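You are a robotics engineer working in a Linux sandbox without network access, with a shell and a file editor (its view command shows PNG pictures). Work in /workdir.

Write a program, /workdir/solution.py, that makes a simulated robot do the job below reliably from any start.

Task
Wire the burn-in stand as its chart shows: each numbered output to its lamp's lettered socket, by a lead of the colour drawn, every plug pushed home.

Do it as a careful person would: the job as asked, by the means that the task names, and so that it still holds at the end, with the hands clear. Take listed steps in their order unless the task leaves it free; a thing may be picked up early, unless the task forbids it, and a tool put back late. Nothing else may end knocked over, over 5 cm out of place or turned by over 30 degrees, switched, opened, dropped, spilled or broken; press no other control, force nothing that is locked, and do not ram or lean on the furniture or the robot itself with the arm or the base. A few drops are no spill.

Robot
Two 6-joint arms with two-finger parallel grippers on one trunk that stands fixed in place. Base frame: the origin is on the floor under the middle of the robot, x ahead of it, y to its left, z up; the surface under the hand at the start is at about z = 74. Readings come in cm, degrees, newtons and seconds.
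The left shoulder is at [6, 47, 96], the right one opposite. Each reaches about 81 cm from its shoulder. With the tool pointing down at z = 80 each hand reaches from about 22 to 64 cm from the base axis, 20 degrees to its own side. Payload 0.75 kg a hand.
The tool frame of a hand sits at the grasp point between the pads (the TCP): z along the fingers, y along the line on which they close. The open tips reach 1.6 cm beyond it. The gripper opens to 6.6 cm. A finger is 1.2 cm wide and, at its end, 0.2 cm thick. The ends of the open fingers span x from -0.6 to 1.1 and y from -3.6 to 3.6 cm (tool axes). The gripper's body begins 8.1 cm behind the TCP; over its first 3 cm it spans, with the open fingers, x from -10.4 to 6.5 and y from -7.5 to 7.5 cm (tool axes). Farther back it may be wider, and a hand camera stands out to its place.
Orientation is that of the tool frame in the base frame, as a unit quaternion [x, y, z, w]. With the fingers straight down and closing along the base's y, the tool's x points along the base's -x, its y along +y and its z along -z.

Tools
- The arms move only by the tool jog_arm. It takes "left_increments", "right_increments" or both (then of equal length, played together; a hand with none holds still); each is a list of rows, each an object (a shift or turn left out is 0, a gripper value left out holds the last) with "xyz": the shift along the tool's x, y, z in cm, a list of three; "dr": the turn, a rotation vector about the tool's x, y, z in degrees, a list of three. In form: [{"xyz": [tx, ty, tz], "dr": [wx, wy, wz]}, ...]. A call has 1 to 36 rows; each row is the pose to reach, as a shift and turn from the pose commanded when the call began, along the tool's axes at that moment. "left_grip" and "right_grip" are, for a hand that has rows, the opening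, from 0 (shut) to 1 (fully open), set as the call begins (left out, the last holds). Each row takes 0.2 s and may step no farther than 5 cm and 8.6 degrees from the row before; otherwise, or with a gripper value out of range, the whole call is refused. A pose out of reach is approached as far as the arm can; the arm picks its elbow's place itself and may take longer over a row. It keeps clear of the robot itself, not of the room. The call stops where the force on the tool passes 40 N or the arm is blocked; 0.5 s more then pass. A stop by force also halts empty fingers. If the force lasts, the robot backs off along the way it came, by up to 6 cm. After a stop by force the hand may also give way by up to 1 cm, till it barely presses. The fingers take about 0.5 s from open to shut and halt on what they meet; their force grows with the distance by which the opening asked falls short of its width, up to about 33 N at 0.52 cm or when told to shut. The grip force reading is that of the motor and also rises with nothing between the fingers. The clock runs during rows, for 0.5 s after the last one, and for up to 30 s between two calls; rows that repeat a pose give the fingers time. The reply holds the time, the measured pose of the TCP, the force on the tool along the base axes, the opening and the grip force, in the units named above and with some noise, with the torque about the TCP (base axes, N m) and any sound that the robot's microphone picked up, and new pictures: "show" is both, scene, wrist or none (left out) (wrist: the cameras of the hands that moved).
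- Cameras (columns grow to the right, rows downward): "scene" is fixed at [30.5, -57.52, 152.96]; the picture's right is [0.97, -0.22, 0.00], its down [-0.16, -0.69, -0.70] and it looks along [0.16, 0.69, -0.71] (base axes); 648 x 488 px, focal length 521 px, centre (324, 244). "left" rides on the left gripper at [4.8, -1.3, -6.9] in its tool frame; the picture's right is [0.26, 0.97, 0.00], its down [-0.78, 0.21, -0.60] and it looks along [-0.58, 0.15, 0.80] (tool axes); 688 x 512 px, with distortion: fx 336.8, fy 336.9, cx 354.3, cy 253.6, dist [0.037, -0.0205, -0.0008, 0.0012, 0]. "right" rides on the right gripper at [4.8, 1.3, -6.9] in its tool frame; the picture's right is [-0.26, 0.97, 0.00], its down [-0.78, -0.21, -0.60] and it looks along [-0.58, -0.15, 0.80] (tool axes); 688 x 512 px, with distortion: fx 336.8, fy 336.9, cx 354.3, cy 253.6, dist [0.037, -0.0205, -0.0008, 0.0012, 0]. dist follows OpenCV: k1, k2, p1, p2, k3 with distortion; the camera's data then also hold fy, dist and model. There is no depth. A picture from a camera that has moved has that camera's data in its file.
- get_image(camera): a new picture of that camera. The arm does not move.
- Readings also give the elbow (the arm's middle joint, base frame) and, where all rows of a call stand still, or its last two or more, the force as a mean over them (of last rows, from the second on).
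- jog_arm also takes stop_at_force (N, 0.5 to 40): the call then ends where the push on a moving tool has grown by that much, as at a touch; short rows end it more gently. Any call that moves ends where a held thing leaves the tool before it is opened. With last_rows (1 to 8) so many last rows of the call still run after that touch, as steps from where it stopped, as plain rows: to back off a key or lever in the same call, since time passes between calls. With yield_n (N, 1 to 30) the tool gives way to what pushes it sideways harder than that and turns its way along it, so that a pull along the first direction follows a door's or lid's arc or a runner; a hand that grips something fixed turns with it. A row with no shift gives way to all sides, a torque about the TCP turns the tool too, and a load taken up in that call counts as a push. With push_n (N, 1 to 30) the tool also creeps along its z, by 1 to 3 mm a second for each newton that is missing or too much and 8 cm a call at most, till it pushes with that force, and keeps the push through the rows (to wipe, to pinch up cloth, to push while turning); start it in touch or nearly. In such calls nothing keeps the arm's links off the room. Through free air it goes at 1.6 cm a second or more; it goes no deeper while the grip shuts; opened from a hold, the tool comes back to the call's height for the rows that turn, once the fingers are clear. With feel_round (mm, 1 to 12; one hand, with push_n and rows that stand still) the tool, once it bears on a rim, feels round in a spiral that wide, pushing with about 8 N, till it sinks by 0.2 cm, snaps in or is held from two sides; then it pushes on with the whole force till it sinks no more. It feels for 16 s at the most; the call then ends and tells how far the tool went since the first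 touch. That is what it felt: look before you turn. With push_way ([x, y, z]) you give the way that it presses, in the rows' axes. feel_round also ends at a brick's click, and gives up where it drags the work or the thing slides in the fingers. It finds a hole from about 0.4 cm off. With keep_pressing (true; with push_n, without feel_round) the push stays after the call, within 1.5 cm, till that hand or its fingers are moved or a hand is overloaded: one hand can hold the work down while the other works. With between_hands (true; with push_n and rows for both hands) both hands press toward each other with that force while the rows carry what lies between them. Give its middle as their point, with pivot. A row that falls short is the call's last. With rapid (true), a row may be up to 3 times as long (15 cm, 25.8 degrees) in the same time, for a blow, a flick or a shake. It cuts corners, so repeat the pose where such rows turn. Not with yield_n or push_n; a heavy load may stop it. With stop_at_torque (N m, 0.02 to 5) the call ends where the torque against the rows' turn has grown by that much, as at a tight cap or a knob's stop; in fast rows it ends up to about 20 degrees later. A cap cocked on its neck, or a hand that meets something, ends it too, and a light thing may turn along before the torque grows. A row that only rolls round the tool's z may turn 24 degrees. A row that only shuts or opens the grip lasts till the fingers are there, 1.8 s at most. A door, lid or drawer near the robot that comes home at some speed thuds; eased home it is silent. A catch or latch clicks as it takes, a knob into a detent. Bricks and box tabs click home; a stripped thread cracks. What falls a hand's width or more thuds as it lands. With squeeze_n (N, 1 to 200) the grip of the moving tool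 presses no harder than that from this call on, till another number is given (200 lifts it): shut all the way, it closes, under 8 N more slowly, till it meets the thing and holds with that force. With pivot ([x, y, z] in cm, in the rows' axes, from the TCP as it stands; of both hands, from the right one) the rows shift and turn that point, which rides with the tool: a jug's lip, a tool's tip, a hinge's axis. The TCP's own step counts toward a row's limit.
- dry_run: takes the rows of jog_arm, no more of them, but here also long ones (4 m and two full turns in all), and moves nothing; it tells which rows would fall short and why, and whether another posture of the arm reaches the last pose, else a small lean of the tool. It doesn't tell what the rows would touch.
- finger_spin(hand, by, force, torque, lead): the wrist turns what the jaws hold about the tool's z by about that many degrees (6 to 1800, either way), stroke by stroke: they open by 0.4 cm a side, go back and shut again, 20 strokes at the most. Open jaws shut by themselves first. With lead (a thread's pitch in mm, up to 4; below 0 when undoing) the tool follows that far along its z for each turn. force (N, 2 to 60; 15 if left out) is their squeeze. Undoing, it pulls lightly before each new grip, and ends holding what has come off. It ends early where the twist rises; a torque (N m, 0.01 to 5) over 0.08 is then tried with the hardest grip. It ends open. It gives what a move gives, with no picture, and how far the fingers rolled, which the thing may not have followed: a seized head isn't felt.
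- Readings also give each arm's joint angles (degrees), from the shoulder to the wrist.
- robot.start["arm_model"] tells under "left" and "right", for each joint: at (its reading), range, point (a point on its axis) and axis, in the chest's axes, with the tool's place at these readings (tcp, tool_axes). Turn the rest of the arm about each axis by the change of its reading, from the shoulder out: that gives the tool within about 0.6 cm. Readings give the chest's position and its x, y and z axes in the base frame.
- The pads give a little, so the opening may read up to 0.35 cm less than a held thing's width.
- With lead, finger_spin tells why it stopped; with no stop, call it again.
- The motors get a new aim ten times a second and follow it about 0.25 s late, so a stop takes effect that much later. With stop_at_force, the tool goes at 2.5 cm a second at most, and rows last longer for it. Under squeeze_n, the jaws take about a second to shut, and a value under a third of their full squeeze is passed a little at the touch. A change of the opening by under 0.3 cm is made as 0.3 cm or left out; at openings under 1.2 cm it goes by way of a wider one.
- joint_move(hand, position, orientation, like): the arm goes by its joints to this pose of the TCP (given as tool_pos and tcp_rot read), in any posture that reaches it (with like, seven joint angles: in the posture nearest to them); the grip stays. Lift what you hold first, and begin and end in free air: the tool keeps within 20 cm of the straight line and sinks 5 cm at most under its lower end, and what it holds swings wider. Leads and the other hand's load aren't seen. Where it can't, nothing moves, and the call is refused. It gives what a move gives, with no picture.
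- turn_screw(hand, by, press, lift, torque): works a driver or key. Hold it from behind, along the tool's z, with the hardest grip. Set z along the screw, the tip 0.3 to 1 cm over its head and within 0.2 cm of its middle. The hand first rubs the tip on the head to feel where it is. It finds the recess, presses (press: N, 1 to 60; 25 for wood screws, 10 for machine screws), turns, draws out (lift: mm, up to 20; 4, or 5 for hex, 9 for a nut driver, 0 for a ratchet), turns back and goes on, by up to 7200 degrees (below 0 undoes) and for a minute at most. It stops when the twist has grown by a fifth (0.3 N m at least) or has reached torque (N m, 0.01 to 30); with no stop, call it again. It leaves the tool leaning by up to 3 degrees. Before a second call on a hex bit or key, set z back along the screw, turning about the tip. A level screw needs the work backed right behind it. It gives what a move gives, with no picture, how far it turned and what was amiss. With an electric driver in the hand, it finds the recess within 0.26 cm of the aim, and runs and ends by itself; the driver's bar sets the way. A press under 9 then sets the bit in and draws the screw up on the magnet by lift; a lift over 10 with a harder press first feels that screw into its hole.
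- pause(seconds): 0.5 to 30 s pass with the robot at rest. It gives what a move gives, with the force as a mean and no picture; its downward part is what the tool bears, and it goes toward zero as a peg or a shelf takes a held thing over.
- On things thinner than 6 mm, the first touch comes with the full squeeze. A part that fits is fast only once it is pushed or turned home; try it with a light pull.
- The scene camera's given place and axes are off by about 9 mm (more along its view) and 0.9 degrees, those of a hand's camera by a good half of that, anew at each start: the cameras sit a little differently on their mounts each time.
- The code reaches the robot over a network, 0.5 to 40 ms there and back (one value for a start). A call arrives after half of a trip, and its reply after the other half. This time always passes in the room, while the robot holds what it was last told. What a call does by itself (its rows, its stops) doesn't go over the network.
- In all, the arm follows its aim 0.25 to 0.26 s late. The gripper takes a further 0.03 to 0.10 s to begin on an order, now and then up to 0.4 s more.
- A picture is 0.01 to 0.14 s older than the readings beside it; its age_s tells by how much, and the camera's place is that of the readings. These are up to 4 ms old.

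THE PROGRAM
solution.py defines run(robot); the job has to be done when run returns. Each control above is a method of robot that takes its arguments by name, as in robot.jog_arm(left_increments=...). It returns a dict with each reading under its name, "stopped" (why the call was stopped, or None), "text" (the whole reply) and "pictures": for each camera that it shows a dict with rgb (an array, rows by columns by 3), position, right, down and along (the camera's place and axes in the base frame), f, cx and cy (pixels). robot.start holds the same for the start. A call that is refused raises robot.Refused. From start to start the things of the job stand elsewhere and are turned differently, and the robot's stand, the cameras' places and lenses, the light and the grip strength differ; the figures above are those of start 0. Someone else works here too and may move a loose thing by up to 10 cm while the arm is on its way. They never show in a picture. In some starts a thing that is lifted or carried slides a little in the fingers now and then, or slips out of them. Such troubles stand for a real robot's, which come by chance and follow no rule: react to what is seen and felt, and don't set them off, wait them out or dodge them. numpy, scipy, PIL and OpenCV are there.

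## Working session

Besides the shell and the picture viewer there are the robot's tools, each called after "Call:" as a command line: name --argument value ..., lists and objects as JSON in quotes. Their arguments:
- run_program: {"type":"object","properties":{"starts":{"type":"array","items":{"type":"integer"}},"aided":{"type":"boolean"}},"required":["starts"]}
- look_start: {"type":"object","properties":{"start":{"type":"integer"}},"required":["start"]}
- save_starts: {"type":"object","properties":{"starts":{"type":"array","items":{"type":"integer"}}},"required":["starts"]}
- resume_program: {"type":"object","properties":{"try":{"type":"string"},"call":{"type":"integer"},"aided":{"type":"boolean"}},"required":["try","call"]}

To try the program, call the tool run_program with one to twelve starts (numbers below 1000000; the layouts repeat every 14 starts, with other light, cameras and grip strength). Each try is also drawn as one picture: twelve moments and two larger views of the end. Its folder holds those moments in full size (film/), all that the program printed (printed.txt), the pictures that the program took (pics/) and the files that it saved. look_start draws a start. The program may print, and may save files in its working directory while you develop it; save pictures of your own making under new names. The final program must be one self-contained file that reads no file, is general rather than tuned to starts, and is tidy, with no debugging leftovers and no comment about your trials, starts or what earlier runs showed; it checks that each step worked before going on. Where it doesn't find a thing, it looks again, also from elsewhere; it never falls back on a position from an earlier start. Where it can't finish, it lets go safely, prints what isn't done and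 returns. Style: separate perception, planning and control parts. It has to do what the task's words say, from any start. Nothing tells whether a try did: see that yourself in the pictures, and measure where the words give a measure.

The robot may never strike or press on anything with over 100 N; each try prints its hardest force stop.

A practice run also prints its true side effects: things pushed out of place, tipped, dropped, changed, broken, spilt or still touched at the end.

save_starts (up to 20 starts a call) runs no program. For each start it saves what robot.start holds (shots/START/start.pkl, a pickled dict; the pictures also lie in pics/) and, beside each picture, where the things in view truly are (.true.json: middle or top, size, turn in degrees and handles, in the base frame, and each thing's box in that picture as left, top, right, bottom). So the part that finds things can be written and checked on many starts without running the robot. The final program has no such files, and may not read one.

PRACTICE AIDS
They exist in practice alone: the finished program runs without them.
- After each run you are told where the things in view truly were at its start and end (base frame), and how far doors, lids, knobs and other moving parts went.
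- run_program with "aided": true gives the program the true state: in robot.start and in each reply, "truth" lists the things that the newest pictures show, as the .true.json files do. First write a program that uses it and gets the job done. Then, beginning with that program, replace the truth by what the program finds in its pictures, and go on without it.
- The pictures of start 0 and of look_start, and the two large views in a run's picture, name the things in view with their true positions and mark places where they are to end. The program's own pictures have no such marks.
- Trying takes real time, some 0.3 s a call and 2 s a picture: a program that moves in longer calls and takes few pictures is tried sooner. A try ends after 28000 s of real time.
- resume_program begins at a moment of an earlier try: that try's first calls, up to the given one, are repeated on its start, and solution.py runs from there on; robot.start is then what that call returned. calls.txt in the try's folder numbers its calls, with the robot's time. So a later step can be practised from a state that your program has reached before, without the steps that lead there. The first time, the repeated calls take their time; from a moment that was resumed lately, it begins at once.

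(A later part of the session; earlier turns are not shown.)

```bash
cd /workdir && cat src/f_job.py
```

```text
# ---------------------------------------------------------------- the job

# Poses of the left hand for pictures of the sockets (x, y, z, heading, lean); the right hand's are mirrored.
CALIBRATION_POSES = ((34, 14, 96, 0, 30), (38, 26, 92, 15, 25), (42, 34, 84, 0, 25), (40, 22, 82, -25, 25), (40, 18, 86, 10, 40),
                     (40, 8, 88, -20, 35), (46, 14, 88, 0, 35), (38, 10, 94, 10, 10), (34, 14, 100, 0, 55))
CALIBRATION_SHIFTS = ((0, 0, 0), (-3, 6, 3), (-2, -5, 5))
# For each round of pictures of the table: how far to either side, and the hand's two poses in turn (way before the stand, heading, lean).
SURVEY_ROUNDS = ((43, ((18, 12, -32), (14, 0, 0))), (47, ((15, -30, -5), (18, 25, -25))))
PUSHES = (2, 7, 13, 19, 25, 31, 37)
# A plug that has backed out of its socket by this much is pushed home again.
BACKED_OUT = 0.14
MOST_MOVES = 80


class Job:
    def __init__(self, robot):
        self.robot = robot  # dev
        self.calibration = Calibration()
        self.arms = {side: Arm(robot, side, self.calibration) for side in SIDES}
        self.parked = set()
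        self.chart = None
        self.history = History()
        self.plugs = []
        # For each socket that has taken a plug: its line of the chart, and how far the plug seemed to stand out at first.
        self.snapped, self.seated_gaps = {}, {}
        self.proven_lines = set()

    @property
    def stand(self):
        return self.calibration.stand

    def park(self, side):
        if side not in self.parked:
            arm = self.arms[side]
            arm.swing(arm.posture(pose(hand_rotation(0, 0), [28, 38 * SIDES[side], 104])), opening=FULL_OPENING)
            self.parked.add(side)

    def use(self, side):
        """The arm of that side, with the other one out of its way."""
        for other in SIDES.keys() - {side}:
            self.park(other)
        self.parked.discard(side)
        return self.arms[side]

    def look_from(self, side, tool):
        """A list with the picture from that pose, or an empty one if the hand doesn't get there."""
        posture = self.arms[side].posture(tool)
        if posture is not None:
            with suppress(Setback):
                arm = self.use(side)
                arm.swing(posture, opening=FULL_OPENING, show="wrist")
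                return [arm.view()]
        note("NO LOOK", side, tool[:3, 3], posture)  # dev
        return []

    def calibrate(self):
        """Finds the stand, the arms' offsets and the chart, with more pictures from other places if need be."""
        views = []
        for shift in CALIBRATION_SHIFTS:
            for (side, sign), (x, y, z, heading, lean) in itertools.product(SIDES.items(), CALIBRATION_POSES):
                views += self.look_from(side, pose(hand_rotation(sign * heading, lean), np.add([x, y, z], shift) * [1, sign, 1]))
            if self.calibration.fit(views):
                self.chart = read_chart(views, self.stand)
                note("calibrated", self.calibration.place, round(self.calibration.fit_rms, 2), [self.calibration.seen[c] for c in range(8)], "".join("%d%d%d " % l for l in self.chart or ()))  # dev
                keep("cal", (self.calibration.place, self.calibration.errors))  # dev
            if self.chart is not None:
                break

    def survey(self, reach, poses):
        """Pictures from above, all along the stand."""
        places = list(enumerate(self.stand[1, 3] + np.linspace(-reach, reach, 14)))
        views = []
        for side in sorted(SIDES, key=lambda side: side in self.parked):
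            own = [(n, y) for n, y in places if (y > 0) == (side == "left")]
            for n, y in sorted(own, key=lambda place: abs(place[1])):
                before, heading, lean = poses[n % 2]
                position = [self.stand[0, 3] - before, y, self.calibration.table + 21]
                views += self.look_from(side, pose(hand_rotation(SIDES[side] * heading, lean), position))
        return views

    def seated_plugs(self, gaps):
        """The plugs that have snapped in and that the pictures still show in their sockets."""
        seated = [Plug(line[2], seated_pose(self.stand, socket), socket=socket, line=line)
                  for socket, line in self.snapped.items() if gaps[socket] < 1.1]
        self.proven_lines &= {plug.line for plug in seated if partner_of(plug, seated)}
        for plug in seated:
            first_gap = self.seated_gaps.setdefault(plug.socket, gaps[plug.socket])
            plug.proud = gaps[plug.socket] > first_gap + BACKED_OUT and self.history.pushes[plug.socket] < 3
            plug.proven = plug.line in self.proven_lines
        return seated

    def read_table(self, views, gaps):
        """Finds all plugs and cords; True if they add up to the chart's leads, beyond doubt and with none miswired."""
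        table, (x, y), seated = self.calibration.table, self.stand[:2, 3], self.seated_plugs(gaps)
        counts = [2 * sum(line[2] == colour for line in self.chart) for colour in range(len(COLOURS))]
        box = [x - 35, y - 56, table], [x + 6, y + 56]
        found = find_plugs(views, *box, seated)
        if len(seated) + sum(plug.quality > DISTINCT for plug in found) < sum(counts):
            found = find_more_plugs(views, *box, seated, found)
        self.plugs = seated + [plug for plug in found if plug.quality > FAINT]
        pair_plugs(views, self.plugs, table, counts)
        self.plugs = without_surplus(self.plugs, counts)
        self.plugs += hidden_plugs(views, self.plugs, [plug for plug in found if plug.quality <= FAINT], table, counts)
        mark_covered(views, self.plugs)
        keep("survey", (len(self.robot.log), len(views), [(p.colour, p.frame, p.quality, p.socket, p.cord, p.doubt) for p in self.plugs]))  # dev
        note("survey", len(self.robot.log), len(views), "seated", len(seated), "of", len(self.snapped), "loose", "".join(f" {COLOURS[p.colour][0]}{p.centre[1]:.0f}{'T' * p.trapped}{'c' * p.covered}{'V' * int(p.quality == 0)}{'?%.0f' % p.doubt if p.doubt > SURE else ''}" for p in sorted(self.plugs[len(seated):], key=lambda p: -p.centre[1])), [(p.socket, round(min(p.doubt, 999)), "P" * p.proven) for p in seated if p.doubt > SURE], [("proud", p.socket, round(gaps[p.socket] - self.seated_gaps[p.socket], 2)) for p in seated if p.proud], "t", self.robot.log[-1][2]["time"])  # dev
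        pending = [plug for plug in self.plugs if partner_of(plug, seated) is None] or self.plugs
        return (len(seated) == len(self.snapped) and len(self.plugs) == sum(counts)
                and all(plug.proven or plug.doubt < 2 * SURE for plug in pending)
                and not any(is_miswired(plug, seated) for plug in seated))

    def check_wiring(self):
        """Notes the lines whose cords surely run as the chart shows. The newest plug in a wrong socket counts as loose."""
        self.proven_lines |= {plug.line for plug in self.plugs if plug.doubt < SURE and plug.mate is partner_of(plug, self.plugs)}
        for plug in reversed(self.plugs):
            if is_miswired(plug, self.plugs):
                note("MISWIRED", plug.socket, plug.mate.socket)  # dev
                del self.snapped[plug.socket]
                plug.socket, plug.line, plug.proud = None, None, False
                break

    def see(self):
        """Looks at the table, and again from elsewhere if that leaves doubt."""
        views = self.survey(*SURVEY_ROUNDS[0])
        gaps = {socket: standing_out(views, line[2], seated_pose(self.stand, socket)) for socket, line in self.snapped.items()}
        if not self.read_table(views, gaps):
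            self.read_table(views + self.survey(*SURVEY_ROUNDS[1]), gaps)
        self.check_wiring()

    def descend(self, arm, grasp, leeway):
        """Lowers the open fingers in small steps, so that they don't bear down on anything."""
        for above in (0.9, 0.5, 0.2, 0):
            arm.move(lifted(grasp, above), pace=0.45, free=above > 0.4)
            height, touching = arm.tool[2, 3] - grasp[2, 3], arm.force[2] > 4
            note(" down", above, difference(grasp, arm.tool), arm.force)  # dev
            if height > (leeway if touching else leeway + above + 0.35):
                raise Setback("something is in the way of the fingers")
            if touching:
                break

    def grip(self, transfer, frame):
        """Grips the plug with this frame; returns its pose in the tool frame."""
        arm = transfer.arm
        self.descend(arm, transfer.approach(frame)[-1], 0.12)
        held = inverse(arm.tool) @ frame
        held[1, 3] = 0
        arm.stay(4, opening=0)
        note(" shut", arm.opening)  # dev
        if abs(arm.opening - GRIPPED_WIDTH) > 0.1 and abs(arm.opening - EDGEWISE_WIDTH) > 0.04:
            raise Setback("the fingers did not close on the plug alone")
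        return held

    def pick(self, transfer, plug):
        """Looks closely at a plug on the way down to it, and grips it."""
        arm, frame, views = transfer.arm, transfer.frame, []
        for stage in (1, 2):
            arm.move(transfer.approach(frame)[stage], pace=2.0 / stage, show="wrist")
            views += blanked([arm.view()], neighbours(plug, self.plugs))
            seen, match = look_closely(views, plug.colour, frame, self.calibration.table)
            note(" approach", stage, difference(seen, transfer.frame), round(match, 2), 0, "z", round(seen[2, 3] - self.calibration.table, 2))  # dev
            if match < 0.6:
                raise Setback("the plug is no longer where it was")
            frame = levelled(seen) @ inverse(levelled(frame)) @ frame
        return self.grip(transfer, frame)

    def see_held(self, arm, colour, held):
        """The pose of the gripped plug in the tool frame, as the newest picture shows it."""
        if arm.opening < GRIPPED_WIDTH - 0.2:
            raise Setback("the plug has left the fingers")
        edgewise = arm.opening > EDGEWISE_WIDTH - 0.2
        seen, match, _ = fit_body([arm.view()], colour, arm.tool @ held, [0.3, 0.1, 0.3, 1, 10, 1], edgewise)
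        hold = inverse(seen) @ arm.tool
        note(" held", difference(inverse(held) @ inverse(hold), np.eye(4)), round(match, 2), 0, arm.opening, "tips", apply(hold, FINGER_CORNERS)[:, ::2].ravel(), "gap", round(finger_gap(hold), 2))  # dev
        if match < 0.65 or not is_secure(hold):
            raise Setback("the plug has slid in the fingers")
        return inverse(hold)

    def carry(self, transfer, held, **options):
        """Takes what is gripped along its way, but not against a snagged cord."""
        arm = transfer.arm
        places = transfer.carry(arm.tool @ held)
        if socket_at(self.stand, arm.tool @ held):
            arm.move(places.pop(0) @ inverse(held), pace=0.5, free=False)
        arm.move(*[place @ inverse(held) for place in places], pace=1.5, stop_at_force=12, free=False, **options)

    def line_up(self, transfer, colour, held):
        """Brings the pin before the socket, moving forward only so that the joints' play stays taken up."""
        arm, socket = transfer.arm, transfer.socket
        stand = shifted(self.stand, socket_shift(arm.view(), self.stand, socket)) @ pose(position=self.history.aim(socket))
        aim = socket_shift(arm.view(), self.stand, socket) if socket_shift(arm.view(), self.stand, socket).any() else None  # dev

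        def before(gap):
            return seated_pose(stand, socket, gap, transfer.roll) @ inverse(held)

        def miss():
            return np.linalg.norm(pin_miss(stand, socket, arm.tool @ held)[1:])

        for leeway, nudges in ((0.16, 0), (0.2, 0), (0.25, 4)):
            arm.move(before(2.3), pace=0.6, show="wrist")
            held = self.see_held(arm, colour, held)
            if finger_gap(inverse(held)) < 0.15 - 0.1 * min(self.history.refusals[socket], 3) or hand_clearance(stand, before(0)) < 0.6:
                raise Setback("the plug can't be pushed home as it is held")
            for gap in (1.8, 1.35):
                arm.move(before(gap), pace=0.3)
            note(" near", pin_miss(stand, socket, arm.tool @ held), arm.lead, aim)  # dev
            for _ in range(nudges):
                if miss() > leeway:
                    arm.nudge(before(1.35))
                    note(" nudged", pin_miss(stand, socket, arm.tool @ held), arm.lead, arm.force)  # dev
            if miss() < leeway:
                return stand, held
            if miss() > 1.3:
                break
            arm.move(before(STAND_OFF), pace=0.8)
        raise Setback("something holds the plug off its socket")

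    def push_home(self, transfer, stand, held):
        """Slides the pin in and pushes ever harder; True once the plug has snapped in."""
        arm, socket, lead = transfer.arm, transfer.socket, transfer.arm.lead
        gap, snapped = -pin_miss(stand, socket, arm.tool @ held)[0], False
        with suppress(Setback):
            for force in PUSHES:
                goal = seated_pose(stand, socket, max(0.0, gap - (0.6 if force < 5 else 0.25)), transfer.roll)
                arm.press(goal @ inverse(held), force * stand[:3, 0], lead)
                miss = pin_miss(stand, socket, arm.tool @ held)
                note(" push", force, miss, arm.force, arm.heard, "call", len(self.robot.log) - 1)  # dev
                gap, snapped = -miss[0], "snap" in arm.heard
                if snapped:
                    arm.press(seated_pose(stand, socket, -0.15, transfer.roll) @ inverse(held), force * stand[:3, 0], lead, rows=2)
                    note(" push on", pin_miss(stand, socket, arm.tool @ held), arm.force, arm.heard)  # dev
                if snapped or (gap > 0.8 and force > 10) or (gap > 0.5 and np.linalg.norm(miss[1:]) > 0.4 + 0.02 * force):
                    break
        snapped = snapped or "snap" in arm.heard
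        with suppress(Setback):
            arm.relax()
        return snapped

    def insert(self, transfer, colour, held):
        """Lines the gripped plug up and pushes it home; backs off and tries again if it doesn't snap in."""
        arm, socket = transfer.arm, transfer.socket
        for _ in range(4):
            stand, held = self.line_up(transfer, colour, self.see_held(arm, colour, held))
            if self.push_home(transfer, stand, held):
                return
            self.history.misses[socket] += int(pin_miss(stand, socket, arm.tool @ held)[0] < -0.75)
            note(" misses", self.history.misses[socket], pin_miss(stand, socket, arm.tool @ held))  # dev
            arm.move(seated_pose(stand, socket, STAND_OFF, transfer.roll) @ inverse(held), pace=0.6, free=False, show="wrist")
        raise Setback("the plug would not go in")

    def lay_down(self, transfer, plug, held, near):
        """Puts a gripped plug on a clear place of the table near a point."""
        arm = transfer.arm
        frame = arm.tool @ held
        for _, place in resting_places(obstacles(self.plugs, plug), self.stand, plug, near, [])[:40]:
            way = Transfer(self.stand, frame, arm, transfer.grip, inverse(held), [place], 0)
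            if route_cost(arm, self.stand, [lying @ inverse(held) for lying in way.carry(frame)])[0] < np.inf:
                self.carry(way, held)
                break

    def take_plug(self, transfer, plug):
        """Takes a plug to its socket or resting place; if that fails on the way, lays it down."""
        self.history.failed_grips.append((plug.centre, transfer.grip))
        held, refuge = self.pick(transfer, plug), plug.centre
        self.snapped.pop(plug.socket, None)
        try:
            self.carry(transfer, held, show="none" if transfer.socket is None else "wrist")
            self.history.failed_grips.pop()
            if transfer.socket is not None:
                refuge = transfer.way[-1][:3, 3]
                self.insert(transfer, plug.colour, held)
        except Setback:
            note(" failed:", __import__("sys").exception())  # dev
            self.history.refusals[transfer.socket] += 1
            if transfer.arm.opening > GRIPPED_WIDTH - 0.2:
                self.lay_down(transfer, plug, held, refuge)
            raise

    def push_again(self, push, plug):
        """Grips a plug that is in its socket already and pushes it home."""
        self.history.pushes[push.socket] += 1
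        self.history.failed_grips.append((plug.centre, push.grip))
        push.arm.move(*push.approach(push.frame)[1:3], pace=1.5)
        self.grip(push, push.frame)
        self.push_home(push, self.stand, inverse(push.arm.tool) @ push.frame)
        self.history.failed_grips.pop()

    def take_cord(self, transfer):
        """Takes a lead by its cord, and drags or carries it."""
        arm = transfer.arm
        _, near, over, grasp = transfer.approach(transfer.frame)
        self.history.tried_spots.append(apply(grasp, FINGER_CORNERS).mean(0))
        arm.move(near, over, pace=1.5)
        self.descend(arm, grasp, 0.55)
        held = inverse(arm.tool) @ transfer.frame
        arm.stay(4, opening=0)
        note(" cord", arm.opening, arm.reply[arm.side + "_grip_force"])  # dev
        if not 0.1 < arm.opening < 2 * CORD_RADIUS + 0.1:
            raise Setback("the fingers did not close on the cord alone")
        self.carry(transfer, held)

    def withdraw(self, arm, opening):
        """Lets go and rises: first along the fingers, then up and away from the stand, or else straight up."""
        with suppress(Setback):
            arm.stay(2, opening=opening)
        tool = arm.tool
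        clear = shifted(lifted(tool, 2), -tool[:3, 2])
        height = max(3, self.calibration.table + 16 - tool[2, 3])
        for back in (min(-1, self.stand[0, 3] - 8 - tool[0, 3]), 0):
            with suppress(Setback):
                return arm.move(clear, shifted(tool, [back, 0, height]))

    def make(self, move, line, plug):
        """Makes a move and leaves the hand empty and raised, whatever happens."""
        note("MOVE", line, COLOURS[plug.colour][0], plug.centre, round(plug.heading), "->", move.socket or (type(move).__name__, move.frame[:3, 3], move.way[-1][:3, 3], round(heading_of(move.way[-1][:3, 0]))), move.arm.side, "hold", rotvec(move.hold @ pose(hand_rotation(0, 0))).round(), "roll", move.roll, "grip", GRIPS.index(move.grip) if move.grip in GRIPS else "cord", "cost", round(move.cost, 1), "land", move.landing, "down", (move.way[0][:2, 3] - move.way[-1][:2, 3]).round(), "call", len(self.robot.log))  # dev
        arm = self.use(move.arm.side)
        arm.in_step = False
        self.history.detours[line] += move.socket is None
        if plug.socket is not None and move.socket is None:
            self.history.start_afresh(line)
        arm.swing(move.posture, opening=move.grip.opening)
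        try:
            if move.grip is CORD_GRIP:
                self.take_cord(move)
            elif isinstance(move, Push):
                self.push_again(move, plug)
            else:
                self.take_plug(move, plug)
        finally:
            self.withdraw(arm, move.grip.opening)
        if move.socket is None:
            self.history.tried_spots.append(move.way[-1][:3, 3])
            self.history.delays[line] += 1
        else:
            for record in (self.snapped, self.seated_gaps):
                record.pop(move.socket, None)
            self.snapped[move.socket] = line
            self.history.tried_spots.clear()
            self.history.setbacks[line] = 0

    def open_lines(self):
        """The lines of the chart that the newest pictures do not show wired, with both plugs home."""
        home = {plug.socket for plug in self.plugs if not plug.proud}
        return [line for line in self.chart if not home.issuperset(line_sockets(line))]

    def wire(self):
        """Looks, plans and moves in turn, till all lines are wired or nothing more can be done."""
        self.see()
        idle = 0
        for _ in range(MOST_MOVES):
            if not self.open_lines() or idle > 2:
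                break
            planned = plan_next(self.arms.values(), self.stand, self.chart, self.plugs, self.history)
            idle = idle + 1 if planned is None else 0
            if planned is not None:
                try:
                    self.make(*planned)
                except Setback:
                    note("SETBACK", __import__("sys").exception(), len(self.robot.log))  # dev
                    self.history.delays[planned[1]] += 3
                    self.history.setbacks[planned[1]] += 1
            self.see()
            self.robot.save()  # dev
            if self.robot.log[-1][2]["time"] > 4400: break  # dev

    def work(self):
        self.calibrate()
        if self.chart is None:
            print("Not done: the stand and its chart could not be made out, so nothing is wired.")
        else:
            self.wire()
            for output, lamp, colour in self.open_lines():
                print(f"Not done: the {COLOURS[colour]} lead from output {output + 1} to socket {'ABCDEFGH'[lamp]}.")
        for side in SIDES:
            with suppress(Setback):
                self.park(side)


def run(robot):
    robot = Rec(robot)  # dev
    try:  # dev
        Job(robot).work()
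    finally:  # dev
        robot.save()  # dev
```

```bash
cd /workdir && grep -n "def plan_cord_lift" -B2 -A70 src/d_plan.py; grep -n "CORD_GRIP" src/*.py; cat build.py
```

```text
357-
358-
359:def plan_cord_lift(arms, stand, balls, plug, socket, far_socket, tried):
360-    """A relocation of a plug that the fingers can't get at, by the cord just behind it; None if something lies over it."""
361-    frame = levelled(plug.frame)
362-    spots = [(0.2 * abs(index - 4) + 3 * sum(np.linalg.norm(spot[:3, 3] - old) < 2.0 for old in tried), spot)
363-             for index, spot in cord_spots(stand, balls, plug, range(3, 14))]
364-    if not spots or plug.quality <= FAINT or plug.trapped or crowding(balls, frame, [-6, -1.2, 1.5], [2.3, 1.2, CARRY_HEIGHT]):
365-        return None
366-    cost, spot = min(spots, key=lambda option: option[0])
367-    return dearer(plan_relocation(arms, stand, balls, plug, CORD_GRIP, cord_holds(inverse(frame) @ spot), socket, far_socket, tried), cost)
368-
369-
370-def hoisted(transfer, balls, far_socket):
371-    """Gives a transfer a landing in the clear, on the side of the far plug's socket; what lies on the lead slides off as it is lifted."""
372-    stand, end = transfer.stand, transfer.way[-1][:3, 3]
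373-    options = []
374-    for before, aside in itertools.product((11, 14, 17), (-16, -13, -10, 10, 13, 16)):
375-        spot = np.array([stand[0, 3] - before, end[1] + aside, table_height(stand)])
376-        crowd = crowding(balls, pose(position=spot), [-3, -3.5, -1], [3, 3.5, CARRY_HEIGHT])
377-        if is_on_strip(stand, spot):
378-            options.append((min(0.3 * crowd, 3 + 0.05 * crowd), 0.1 * abs(spot[1] - seated_pose(stand, far_socket)[1, 3]), spot))
379-    options.sort(key=lambda option: option[0] + option[1])
380-    for rise, (crowd, _, spot) in itertools.product((HANGING_HEIGHT, 2 * CARRY_HEIGHT), options):
381-        transfer.landing, transfer.rise = spot, rise
382-        if route_cost(transfer.arm, stand, transfer.route())[0] < np.inf:
383-            return dearer(transfer, 0.5 * crowd + 0.1 * (HANGING_HEIGHT - rise))
384-    transfer.landing = None
385-    return dearer(transfer, 6)
386-
387-
388-def plan_unplugging(arms, stand, plugs, plug, history):
389-    """A way to pull a seated plug out again and to lift its whole lead clear, or None."""
390-    balls, far_socket = obstacles(plugs, plug), line_sockets(plug.line)[1 - plug.socket[0]]
391-    costs = grip_costs(balls, plug, plug.socket, history)
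392-    grip = min((grip for grip in costs if finger_gap(grip.hold(LEANS[0])) > FINGER_ROOM), key=costs.get)
393-    move = plan_relocation(arms, stand, balls, plug, grip, plug_holds(grip), plug.socket, far_socket, [])
394-    return move and hoisted(move, balls, far_socket)
395-
396-
397-def towed(plug, index, goal):
398-    """Where a plug ends when a point of its cord is dragged to a goal, taking the cord for a string."""
399-    length = 0.9 * CORD_LENGTH * index / (len(plug.cord) - 1)
400-    length = max(length, np.linalg.norm(plug.tail - plug.cord[index]))
401-    gap = (plug.tail - goal) * [1, 1, 0]
402-    if np.linalg.norm(gap) < length + 1:
403-        return levelled(plug.frame)
404-    return pose(plug_rotation(heading_of(gap)), goal + unit(gap) * (length - BOOT_END))
405-
406-
407-def exposure_cost(balls, stand, frame):
408-    """Grows with what lies over a plug with this frame and its cord, with how far under it the plug is, and with what lies beside it."""
409-    over = crowding(balls, frame, [-9, -1.8, 1.5], [3.2, 1.8, CARRY_HEIGHT])
410-    beside = crowding(balls, frame, [-1.5, -2, -1], [1.5, 2, 1.5])
411-    depth = max(0, frame[0, 3] - stand[0, 3] + 17)
412-    return min(2.0 * over, 5 + 0.6 * depth) + min(0.4 * beside, 2.5 + 0.05 * beside) + 0.01 * abs(heading_of(frame[:3, 0]))
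413-
414-
415-def plan_tow(arms, stand, balls, plug, tried):
416-    """A way to drag a lead by its cord so that its loose plugs come to lie in the clear, or None."""
417-    last, options = len(plug.cord) - 1, []
418-    ends = [end for end in (plug, plug.mate) if end.socket is None]
419-    for index, frame in cord_spots(stand, balls, plug, range(3, last - 2, 2)):
420-        spot = frame[:3, 3]
421-        for bearing, distance in itertools.product(range(0, 360, 30), (4, 6, 8, 10, 13)):
422-            goal = spot + distance * plug_rotation(bearing)[:, 0]
423-            goal[2] = table_height(stand) + BODY_HALF[2]
424-            slack = CORD_LENGTH * (last - index) / last - np.linalg.norm(goal - plug.mate.tail)
425-            if not is_on_strip(stand, goal) or (plug.mate.socket is not None and slack < 2.5):
426-                continue
427-            frames = [towed(end, index if end is plug else last - index, goal) for end in ends]
428-            swept = crowding(balls, pose(plug_rotation(bearing), goal), [-distance, -1.8, 0], [1.5, 1.8, CARRY_HEIGHT])
429-            risk = (0.7 * (spot[2] - goal[2]) + min(1.5 * swept, 7 + 0.1 * swept) + 5 * np.allclose(frames[0], levelled(plug.frame))
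src/d_plan.py:70:CORD_GRIP = Grip(opening=2.0, raised=-0.35)
src/d_plan.py:321:    return [(0.1 * abs(lean - 8), spot @ pose(turn([0, 0, sense])) @ CORD_GRIP.hold(lean)) for sense in (0, 180) for lean in (8, 20, -10)]
src/d_plan.py:367:    return dearer(plan_relocation(arms, stand, balls, plug, CORD_GRIP, cord_holds(inverse(frame) @ spot), socket, far_socket, tried), cost)
src/d_plan.py:435:        tow = easiest([Tow(stand, frame, arm, CORD_GRIP, hold, [goal], cost) for cost, hold in cord_holds() for arm in arms])
src/f_job.py:324:            if move.grip is CORD_GRIP:
import sys,glob,re
src=''.join(open(f).read() for f in sorted(glob.glob('/workdir/src/[a-z]_*.py')))
if 'final' in sys.argv:
    src=''.join(l for l in src.splitlines(True) if not l.rstrip().endswith('# dev'))
else: src+=open('/workdir/src/dev.py').read()
compile(src,'solution.py','exec')
open('/workdir/solution.py','w').write(src); print(len(src.splitlines()),'lines')
```

```bash
cd /workdir && sed -n 1,357p src/d_plan.py
```

```text
# ---------------------------------------------------------------- planning

STAND_OFF = 3.5
CARRY_HEIGHT = 10.5
# A lead hangs free from a plug that is held this high, with its far plug so far behind the held one.
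HANGING_HEIGHT, HANGING_SETBACK = 37.0, 6.0
LEANS = (28, 22, 35, 42, 16, 48)
ROLLS = (0, 12, 22)
# Leads are put down at least and at most so far before the stand, and at most so far to either side of its middle.
STRIP_NEAR, STRIP_FAR, STRIP_SIDE = 8.0, 22.5, 44.0
# Limits that keep an arm off the robot's trunk: least x of the fingers and of the hand, and most bend of the elbow.
TRUNK_LIMITS = (27.5, 18.5, 146.0)
# A plug that is carried farther than this from its loose mate, boot to boot, drags it along.
DRAG_LENGTH = 20.5
# A grip that costs more than this is not worth trying.
HINDERED = 2.6
# After so many setbacks with its second plug, a lead counts as tangled and is taken out again.
TANGLED = 5
# The fingers stay this far from the stand's face when they hold a plug in its socket.
FINGER_ROOM = 0.45
AIMS = ((0, 0), (0, 0.3), (0, -0.3), (0, 0), (0.28, 0.16), (-0.28, 0.16), (0.28, -0.16), (-0.28, -0.16), (0, 0.55), (0, -0.55))


class History:
    """What has been done and what has gone wrong, so that a failed move is not simply made again."""

    def __init__(self):
        # Places and grips of picks that failed, and places where leads were taken or put since the last plug went in.
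        self.failed_grips, self.tried_spots = [], []
        # For each line of the chart: how far it is put back in the order, shifts of its lead, and setbacks since a plug went in.
        self.delays, self.detours, self.setbacks = Counter(), Counter(), Counter()
        # For each socket: insertions given up, pushes that missed the bore, and pushes on a plug that was in already.
        self.refusals, self.misses, self.pushes = Counter(), Counter(), Counter()

    def aim(self, socket):
        """Where to aim the pin, in the stand's axes from the socket's middle: each miss leads to the next place round it."""
        return np.r_[0, AIMS[self.misses[socket] % len(AIMS)]]

    def start_afresh(self, line):
        self.delays[line] = self.detours[line] = self.setbacks[line] = 0


class Grip:
    """How the fingers take a plug: how far forward, how wide they open, and how much higher than usual."""

    def __init__(self, forward=0.0, opening=2.5, raised=0.0):
        self.forward, self.opening, self.raised = forward, opening, raised
        self.cost = abs(forward) + (2.5 - opening) + 3 * raised

    def hold(self, lean):
        """The tool's pose in the plug's frame; the fingertips end just above the plug's underside."""
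        rotation = hand_rotation(0, lean)
        corner = FINGER_CORNERS[0] * [1, 0, 1]
        return pose(rotation, np.array([self.forward - 0.35, 0, 0.2 + self.raised - BODY_HALF[2]]) - rotation @ corner)

    def hindrance(self, balls):
        """How much the balls, given in the plug's frame, are in the way of the fingers as they come down, shut and lift."""
        x, y, z, radius = balls[:, 0] - self.forward, np.abs(balls[:, 1]), balls[:, 2], balls[:, 3]
        margin = radius + 0.12
        rise = np.max([0 * x, 1.1 * (-0.35 - x - margin), 6 * (x - 0.6 - margin), 3 * (y - self.opening / 2 - 0.2 - margin)], 0)
        depth = z + radius - (0.2 + self.raised - BODY_HALF[2] + rise)
        beside = ramp(depth, -0.05, 0.2) * np.interp(rise, (0.3, 1.5, 6), (1, 0.25, 0)) * (y + margin > BODY_HALF[1])
        overhead = (z > 0.55) * ramp(np.abs(balls[:, 0] - 0.2), 2.7, 2.0) * ramp(y, self.opening / 2 + 0.5, self.opening / 2)
        return np.max(np.maximum(beside, overhead), initial=0)


GRIPS = [Grip(forward, opening, raised) for raised in (0.0, 0.4) for opening in (2.5, 1.95) for forward in (0.0, 0.3, -0.45)]
CORD_GRIP = Grip(opening=2.0, raised=-0.35)


def cord_balls(cord):
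    points = ndimage.zoom(cord, (3, 1), order=1) if len(cord) > 1 else np.zeros((0, 3))
    return np.column_stack([points, np.full(len(points), CORD_RADIUS)])


def body_balls(plug):
    return np.column_stack([apply(plug.frame, np.outer([-1.8, -0.7, 0, 0.7, 1.9], [1, 0, 0])), [0.4, 0.7, 0.7, 0.7, 0.25]])


def obstacles(plugs, spared):
    """Balls, each a place and a radius, that cover the plugs and their cords, but for the lead of the spared plug."""
    plugs = [plug for plug in plugs if plug not in (spared, spared.mate)]
    cords = [cord_balls(plug.cord[:len(plug.cord) // 2 + 1]) for plug in plugs if plug.cord is not None]
    return np.vstack([np.zeros((0, 4))] + [body_balls(plug) for plug in plugs] + cords)


def stand_balls(stand):
    """Balls that line the front and the ends of the stand."""
    inside = STAND_HALF_WIDTH - 0.5
    rim = [(0.5, y) for y in np.linspace(-inside, inside, 60)] + [(x, y) for x in np.arange(1.5, 9) for y in (-inside, inside)]
    points = apply(stand, [(x, y, z) for x, y in rim for z in (-1.5, STAND_PROFILE[0][1] - 0.5)])
    return np.column_stack([points, np.full(len(points), 0.5)])


def seen_from(frame, balls):
    return np.column_stack([apply(inverse(frame), balls[:, :3]), balls[:, 3]])


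def crowding(balls, frame, low, high):
    """How many of the balls reach into a box of a frame."""
    balls = seen_from(frame, balls)
    return ((balls[:, :3] + balls[:, 3:] > low) & (balls[:, :3] - balls[:, 3:] < high)).all(1).sum()


def grip_costs(balls, plug, socket, history):
    """What each grip on a plug costs among the balls of the other leads. After a refusal, grips farther back are preferred."""
    failed = [grip for place, grip in history.failed_grips if np.linalg.norm(place - plug.centre) < 2.0]
    farther_back = history.refusals[socket] % 3 > 0
    balls = seen_from(levelled(plug.frame), np.vstack([balls, cord_balls(plug.cord[3:]), body_balls(plug.mate)]))
    return {grip: grip.cost + 4 * grip.hindrance(balls) + 2 * failed.count(grip) + len(failed) + (farther_back and grip.forward >= 0)
            for grip in GRIPS}


def finger_gap(hold):
    """How far the fingers stay from the stand's face when a plug that is held like this is home."""
    edge = apply(hold, FINGER_EDGE)
    return BODY_HALF[0] - np.interp([0, FACE_ABOVE_SOCKET], edge[:, 2], edge[:, 0]).max()


def is_secure(hold):
    """Whether the fingertips still have a good part of a plug's body between them."""
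    x, _, z = apply(hold, FINGER_CORNERS).T
    return z.min() < 0.3 and x.max() > -0.7 and x.min() < 0.7


def seated_pose(stand, socket, gap=0.0, roll=0.0):
    """A plug's pose before a socket, with this gap between its body and the stand."""
    return stand @ pose(turn([roll, 0, 0]), socket_point(*socket) - [BODY_HALF[0] + gap, 0, 0])


def pin_miss(stand, socket, frame):
    """Where a plug's pin is, in the stand's axes, from where it is when the plug is home."""
    return apply(inverse(seated_pose(stand, socket)) @ frame, [PIN_TIP, 0, 0]) - [PIN_TIP, 0, 0]


def socket_at(stand, frame):
    """The socket that a plug with this frame is in, or None."""
    return next((socket for socket in np.ndindex(2, COLUMNS) if (np.abs(pin_miss(stand, socket, frame)) < [1.5, 0.6, 0.6]).all()), None)


def levelled(frame):
    """A plug's pose without its roll, which the fingers undo."""
    return pose(plug_rotation(heading_of(frame[:3, 0]), np.degrees(np.arcsin(frame[2, 0]))), frame[:3, 3])


def at_height(frame, height):
    return shifted(frame, [0, 0, height - frame[2, 3]])


def hand_clearance(stand, tool):
    """Height of the hand, less its fingers, above the table and the stand."""
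    points = apply(inverse(stand) @ tool, HAND_POINTS)
    floor = np.full(len(points), -OUTPUT_HEIGHT)
    for front, height in STAND_PROFILE:
        floor[(points[:, 0] > front - 0.8) & (np.abs(points[:, 1]) < STAND_HALF_WIDTH + 1)] = height
    return (points[:, 2] - floor).min()


def trunk_cost(tool, angles):
    """Grows where the hand or the folded arm comes too near the robot's trunk."""
    fingers, hand, elbow = TRUNK_LIMITS
    return 1.5 * max(0, fingers - tool[0, 3], hand - apply(tool, HAND_POINTS)[:, 0].min(), 0.2 * (angles[2] - elbow))


def route_cost(arm, stand, tools):
    """How awkward it is to take the tool straight from pose to pose, and the posture to start in; inf if it can't be done."""
    path = [arm.posture(tools[0])]
    if path[0] is None or arm.posture(tools[-1]) is None:
        return np.inf, None
    cramp = trunk_cost(tools[0], path[0])
    for start, end in zip(tools, tools[1:]):
        step = difference(end, start)
        count = int(max(np.linalg.norm(step[:3]) / 4, np.linalg.norm(step[3:]) / 8)) + 1
        for share in np.arange(1, count + 1) / count:
            tool = moved(start, step * share)
            path.append(arm.solve(tool, path[-1]))
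            if path[-1] is None or arm.chain.margin(path[-1]) < 7 or path[-1][4] < 6 or path[-1][2] < 20 or hand_clearance(stand, tool) < 1.5:
                return np.inf, None
            cramp = max(cramp, trunk_cost(tool, path[-1]))
    path = np.array(path)
    stretch = 0.15 * max(0, 14 - path[:, 4].min()) + 0.2 * max(0, 16 - path[-1, 4]) + 0.08 * max(0, 40 - path[:, 2].min())
    return cramp + stretch, path[0]


class Transfer:
    """A way to take a plug somewhere: the arm, its grip and hold, and the plug's last poses.

    With a landing, the whole lead is lifted, straight up by the rise at first, and its far plug is set down on that spot.
    """

    def __init__(self, stand, frame, arm, grip, hold, way, cost, socket=None, roll=0.0):
        self.stand, self.frame, self.arm, self.grip, self.hold, self.way = stand, frame, arm, grip, hold, way
        self.cost, self.socket, self.roll = cost, socket, roll
        self.posture = self.landing = self.rise = None

    def approach(self, frame):
        """Tool poses on the way down to a plug with this frame; the last is the grasp, kept off the table."""
        tool = frame @ self.hold
        lowest = apply(tool, FINGER_CORNERS)[:, 2].min()
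        grasp = shifted(tool, [0, 0, max(0, table_height(self.stand) + 0.2 + self.grip.raised - lowest)])
        back = unit(grasp[:3, 0] * [1, 1, 0])
        return [shifted(lifted(grasp, above), back * behind) for behind, above in ((2, 13), (1.5, 4.5), (0, 1.7), (0, 0))]

    def carry(self, frame):
        """The plug's poses from this one on: out of its socket if it is in one, up, over the other leads, and down."""
        places = [frame @ pose(position=[-STAND_OFF, 0, 0])] if socket_at(self.stand, frame) else []
        start, end = (places or [frame])[0], self.way[0]
        table = table_height(self.stand)
        height = table + CARRY_HEIGHT
        if self.landing is not None:
            hanging = pose(end[:3, :3], self.landing + HANGING_SETBACK * end[:3, 0])
            return places + [at_height(start, table + self.rise), at_height(hanging, table + HANGING_HEIGHT), at_height(end, height)] + self.way
        if np.linalg.norm((end - start)[:2, 3]) < 2.5:
            height = max(start[2, 3], end[2, 3]) + 0.5
        return places + [at_height(start, max(height, start[2, 3] + 0.5)), at_height(end, height)] + self.way

    def route(self):
        tools, places = self.approach(self.frame), self.carry(self.frame)
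        if self.socket is not None:
            places.append(seated_pose(self.stand, self.socket, -0.5, self.roll))
        return tools + [place @ inverse(self.frame) @ tools[-1] for place in places]


class Tow(Transfer):
    """A way to drag a lead over the table by its cord. The frame is that of a plug that would lie where the cord is taken."""

    def carry(self, frame):
        return [shifted(frame, [0, 0, 0.8]), shifted(self.way[0], [0, 0, 0.8]), shifted(self.way[0], [0, 0, 0.4])]


class Push(Transfer):
    """A way to push home a plug that is in its socket already."""

    def carry(self, frame):
        return []


def easiest(transfers):
    """The cheapest of the transfers that its arm can make, or None."""
    best = None
    for transfer in sorted(transfers, key=lambda transfer: transfer.cost):
        if best is not None and best.cost < transfer.cost + 0.2:
            break
        cost, transfer.posture = route_cost(transfer.arm, transfer.stand, transfer.route())
        transfer.cost += cost
        if transfer.cost < (np.inf if best is None else best.cost):
            best = transfer
    return best


def descent_shift(balls, stand, socket):
    """From the stand-off before a socket to the clearest place to come down."""
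    ready = seated_pose(stand, socket, STAND_OFF)
    shifts = [stand[:3, :3] @ [-back, aside, 0] for back in (0, 4) for aside in (0, -3.5, 3.5)]
    return min(shifts, key=lambda shift: np.linalg.norm(shift) + crowding(balls, shifted(ready, shift), [-2.3, -1.2, -0.7], [2.6, 1.2, CARRY_HEIGHT]))


def plan_insertion(arms, stand, frame, costs, socket, descent=np.zeros(3)):
    """The easiest transfer of a plug straight to a socket, or None. costs: what each grip costs."""
    transfers, present = [], socket_at(stand, frame)
    kind = Push if present == socket else Transfer
    for lean, roll, arm in itertools.product(LEANS, ROLLS, arms):
        grip = min((grip for grip in costs if finger_gap(grip.hold(lean)) > FINGER_ROOM), key=costs.get)
        cost, roll = costs[grip] + 0.06 * abs(lean - LEANS[0]) + 0.05 * roll, -SIDES[arm.side] * roll
        ready = seated_pose(stand, socket, STAND_OFF, roll)
        start = frame if present is None else pose(ready[:3, :3], frame[:3, 3])
        transfers.append(kind(stand, start, arm, grip, grip.hold(lean), [shifted(ready, descent), ready], cost, socket, roll))
    return easiest(transfers)


def drag_cost(balls, stand, plug, place):
    """How badly a plug's mate fares if the plug is taken to this place: a loose one must not be dragged under other cords."""
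    tail = apply(place, [BOOT_END, 0, 0])
    if plug.mate.socket is not None:
        return np.inf if np.linalg.norm(plug.mate.tail - tail) > CORD_LENGTH - 7 else 0.0
    gap = (plug.mate.tail - tail) * [1, 1, 0]
    if np.linalg.norm(gap) < DRAG_LENGTH:
        return 0.0
    lying = at_height(pose(plug_rotation(heading_of(gap)), tail + unit(gap) * (DRAG_LENGTH - BOOT_END)), table_height(stand) + BODY_HALF[2])
    over = crowding(balls, lying, [-5, -2, 1.8], [3.2, 2, CARRY_HEIGHT])
    return min(1.5 * over, 9.0)


def curl_cost(plug, heading, socket, far_socket):
    """What it costs if turning a plug to this heading, and on to its socket, winds a curl into its cord."""
    needed = 180 * np.sign(socket[1] - far_socket[1]) - winding(plug) - plug.mate.heading
    return 4.0 * (abs(needed - wrap(heading - plug.heading)) > 180)


def is_on_strip(stand, spot):
    x, y, _ = stand[:3, 3] - spot
    return STRIP_NEAR - 0.1 < x < STRIP_FAR and abs(y) < STRIP_SIDE


def resting_places(balls, stand, plug, near, tried):
    """Poses for a plug on the table: first those that are clear, near a point and not among the places tried."""
    places, away = [], 2.5 * round((plug.centre[1] - near[1]) / 2.5)
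    for x, y in itertools.product(stand[0, 3] - STRIP_NEAR - np.arange(0, 13, 3), near[1] + np.arange(min(away, -20), max(away, 20) + 1, 2.5)):
        spot = np.array([x, y, table_height(stand) + BODY_HALF[2] + 0.1])
        if not is_on_strip(stand, spot):
            continue
        crowd = crowding(balls, pose(position=spot), [-2.5, -2, -1], [3, 2, CARRY_HEIGHT])
        cost = (0.25 * np.linalg.norm((spot - near)[:2]) + min(0.5 * crowd, 4 + 0.1 * crowd) + max(0, 7 - np.linalg.norm(spot - plug.mate.centre))
                + 3 * sum(np.linalg.norm(spot - old) < 3.5 for old in tried))
        for heading in (0, -30, 30, -75, 75):
            place = pose(plug_rotation(heading), spot)
            places.append((cost + 0.02 * abs(heading) + drag_cost(balls, stand, plug, place), place))
    return sorted((place for place in places if place[0] < np.inf), key=lambda place: place[0])


def plug_holds(grip):
    """Ways to hold a plug that is only to be moved on the table, each with its cost."""
    return ([(0.04 * abs(lean - LEANS[0]), grip.hold(lean)) for lean in (28, 16, 38, 0)]
            + [(1.5, pose(turn([0, 0, 180])) @ grip.hold(lean)) for lean in (0, -16)])


def cord_holds(spot=np.eye(4)):
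    """Ways to hold a cord at a spot, each with its cost."""
    return [(0.1 * abs(lean - 8), spot @ pose(turn([0, 0, sense])) @ CORD_GRIP.hold(lean)) for sense in (0, 180) for lean in (8, 20, -10)]


def cord_spots(stand, balls, plug, indices):
    """Those of the points of a plug's cord that the fingers can get at: each index, and the frame of a plug that would lie there."""
    cord = plug.cord
    for index in indices:
        height = max(cord[index, 2] - 0.7, table_height(stand)) + BODY_HALF[2]
        frame = at_height(pose(plug_rotation(heading_of(cord[index - 1] - cord[index + 1])), cord[index]), height)
        around = np.vstack([balls, cord_balls(cord[:max(index - 3, 0)]), cord_balls(cord[index + 4:]), body_balls(plug), body_balls(plug.mate)])
        if frame[0, 3] < stand[0, 3] - 3 and not crowding(around, frame, [-1.0, -1.5, -1], [1.2, 1.5, CARRY_HEIGHT]):
            yield index, frame


def plan_relocation(arms, stand, balls, plug, grip, holds, socket, far_socket, tried):
    """A transfer of a plug to a place on the table from which it can be taken to its socket, or at least toward it."""
    frame, best = levelled(plug.frame), None
    if socket_at(stand, frame):
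        holds = [(cost, hold) for cost, hold in holds if finger_gap(hold) > FINGER_ROOM and hold[0, 0] < 0]
    picks = [(arm, hold, cost) for cost, hold in holds for arm in arms
             if route_cost(arm, stand, Transfer(stand, frame, arm, grip, hold, [], cost).approach(frame))[0] < np.inf]
    for place_cost, place in resting_places(balls, stand, plug, seated_pose(stand, socket, 9)[:3, 3], tried):
        if not picks or (best is not None and best[0] < place_cost + 0.6):
            break
        curl = curl_cost(plug, heading_of(place[:3, 0]), socket, far_socket)
        if np.abs(difference(place, frame) / [3, 3, 3, 25, 25, 25]).max() < 1 or (best is not None and best[0] < place_cost + curl + 0.6):
            continue
        transfer = easiest([Transfer(stand, frame, arm, grip, hold, [place], cost) for arm, hold, cost in picks])
        if transfer is None:
            continue
        sprung = place @ pose(turn([0, 0, 35 * np.sign(place[1, 3] - plug.mate.centre[1])]))
        onward = [plan_insertion(arms, stand, lying, {grip: grip.cost for grip in GRIPS}, socket) for lying in (place, sprung)]
        cost = place_cost + curl + 0.3 * transfer.cost + sum(6 if way is None else 0.5 * way.cost for way in onward)
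        if best is None or cost < best[0]:
            best = cost, dearer(transfer, drag_cost(balls, stand, plug, place))
```

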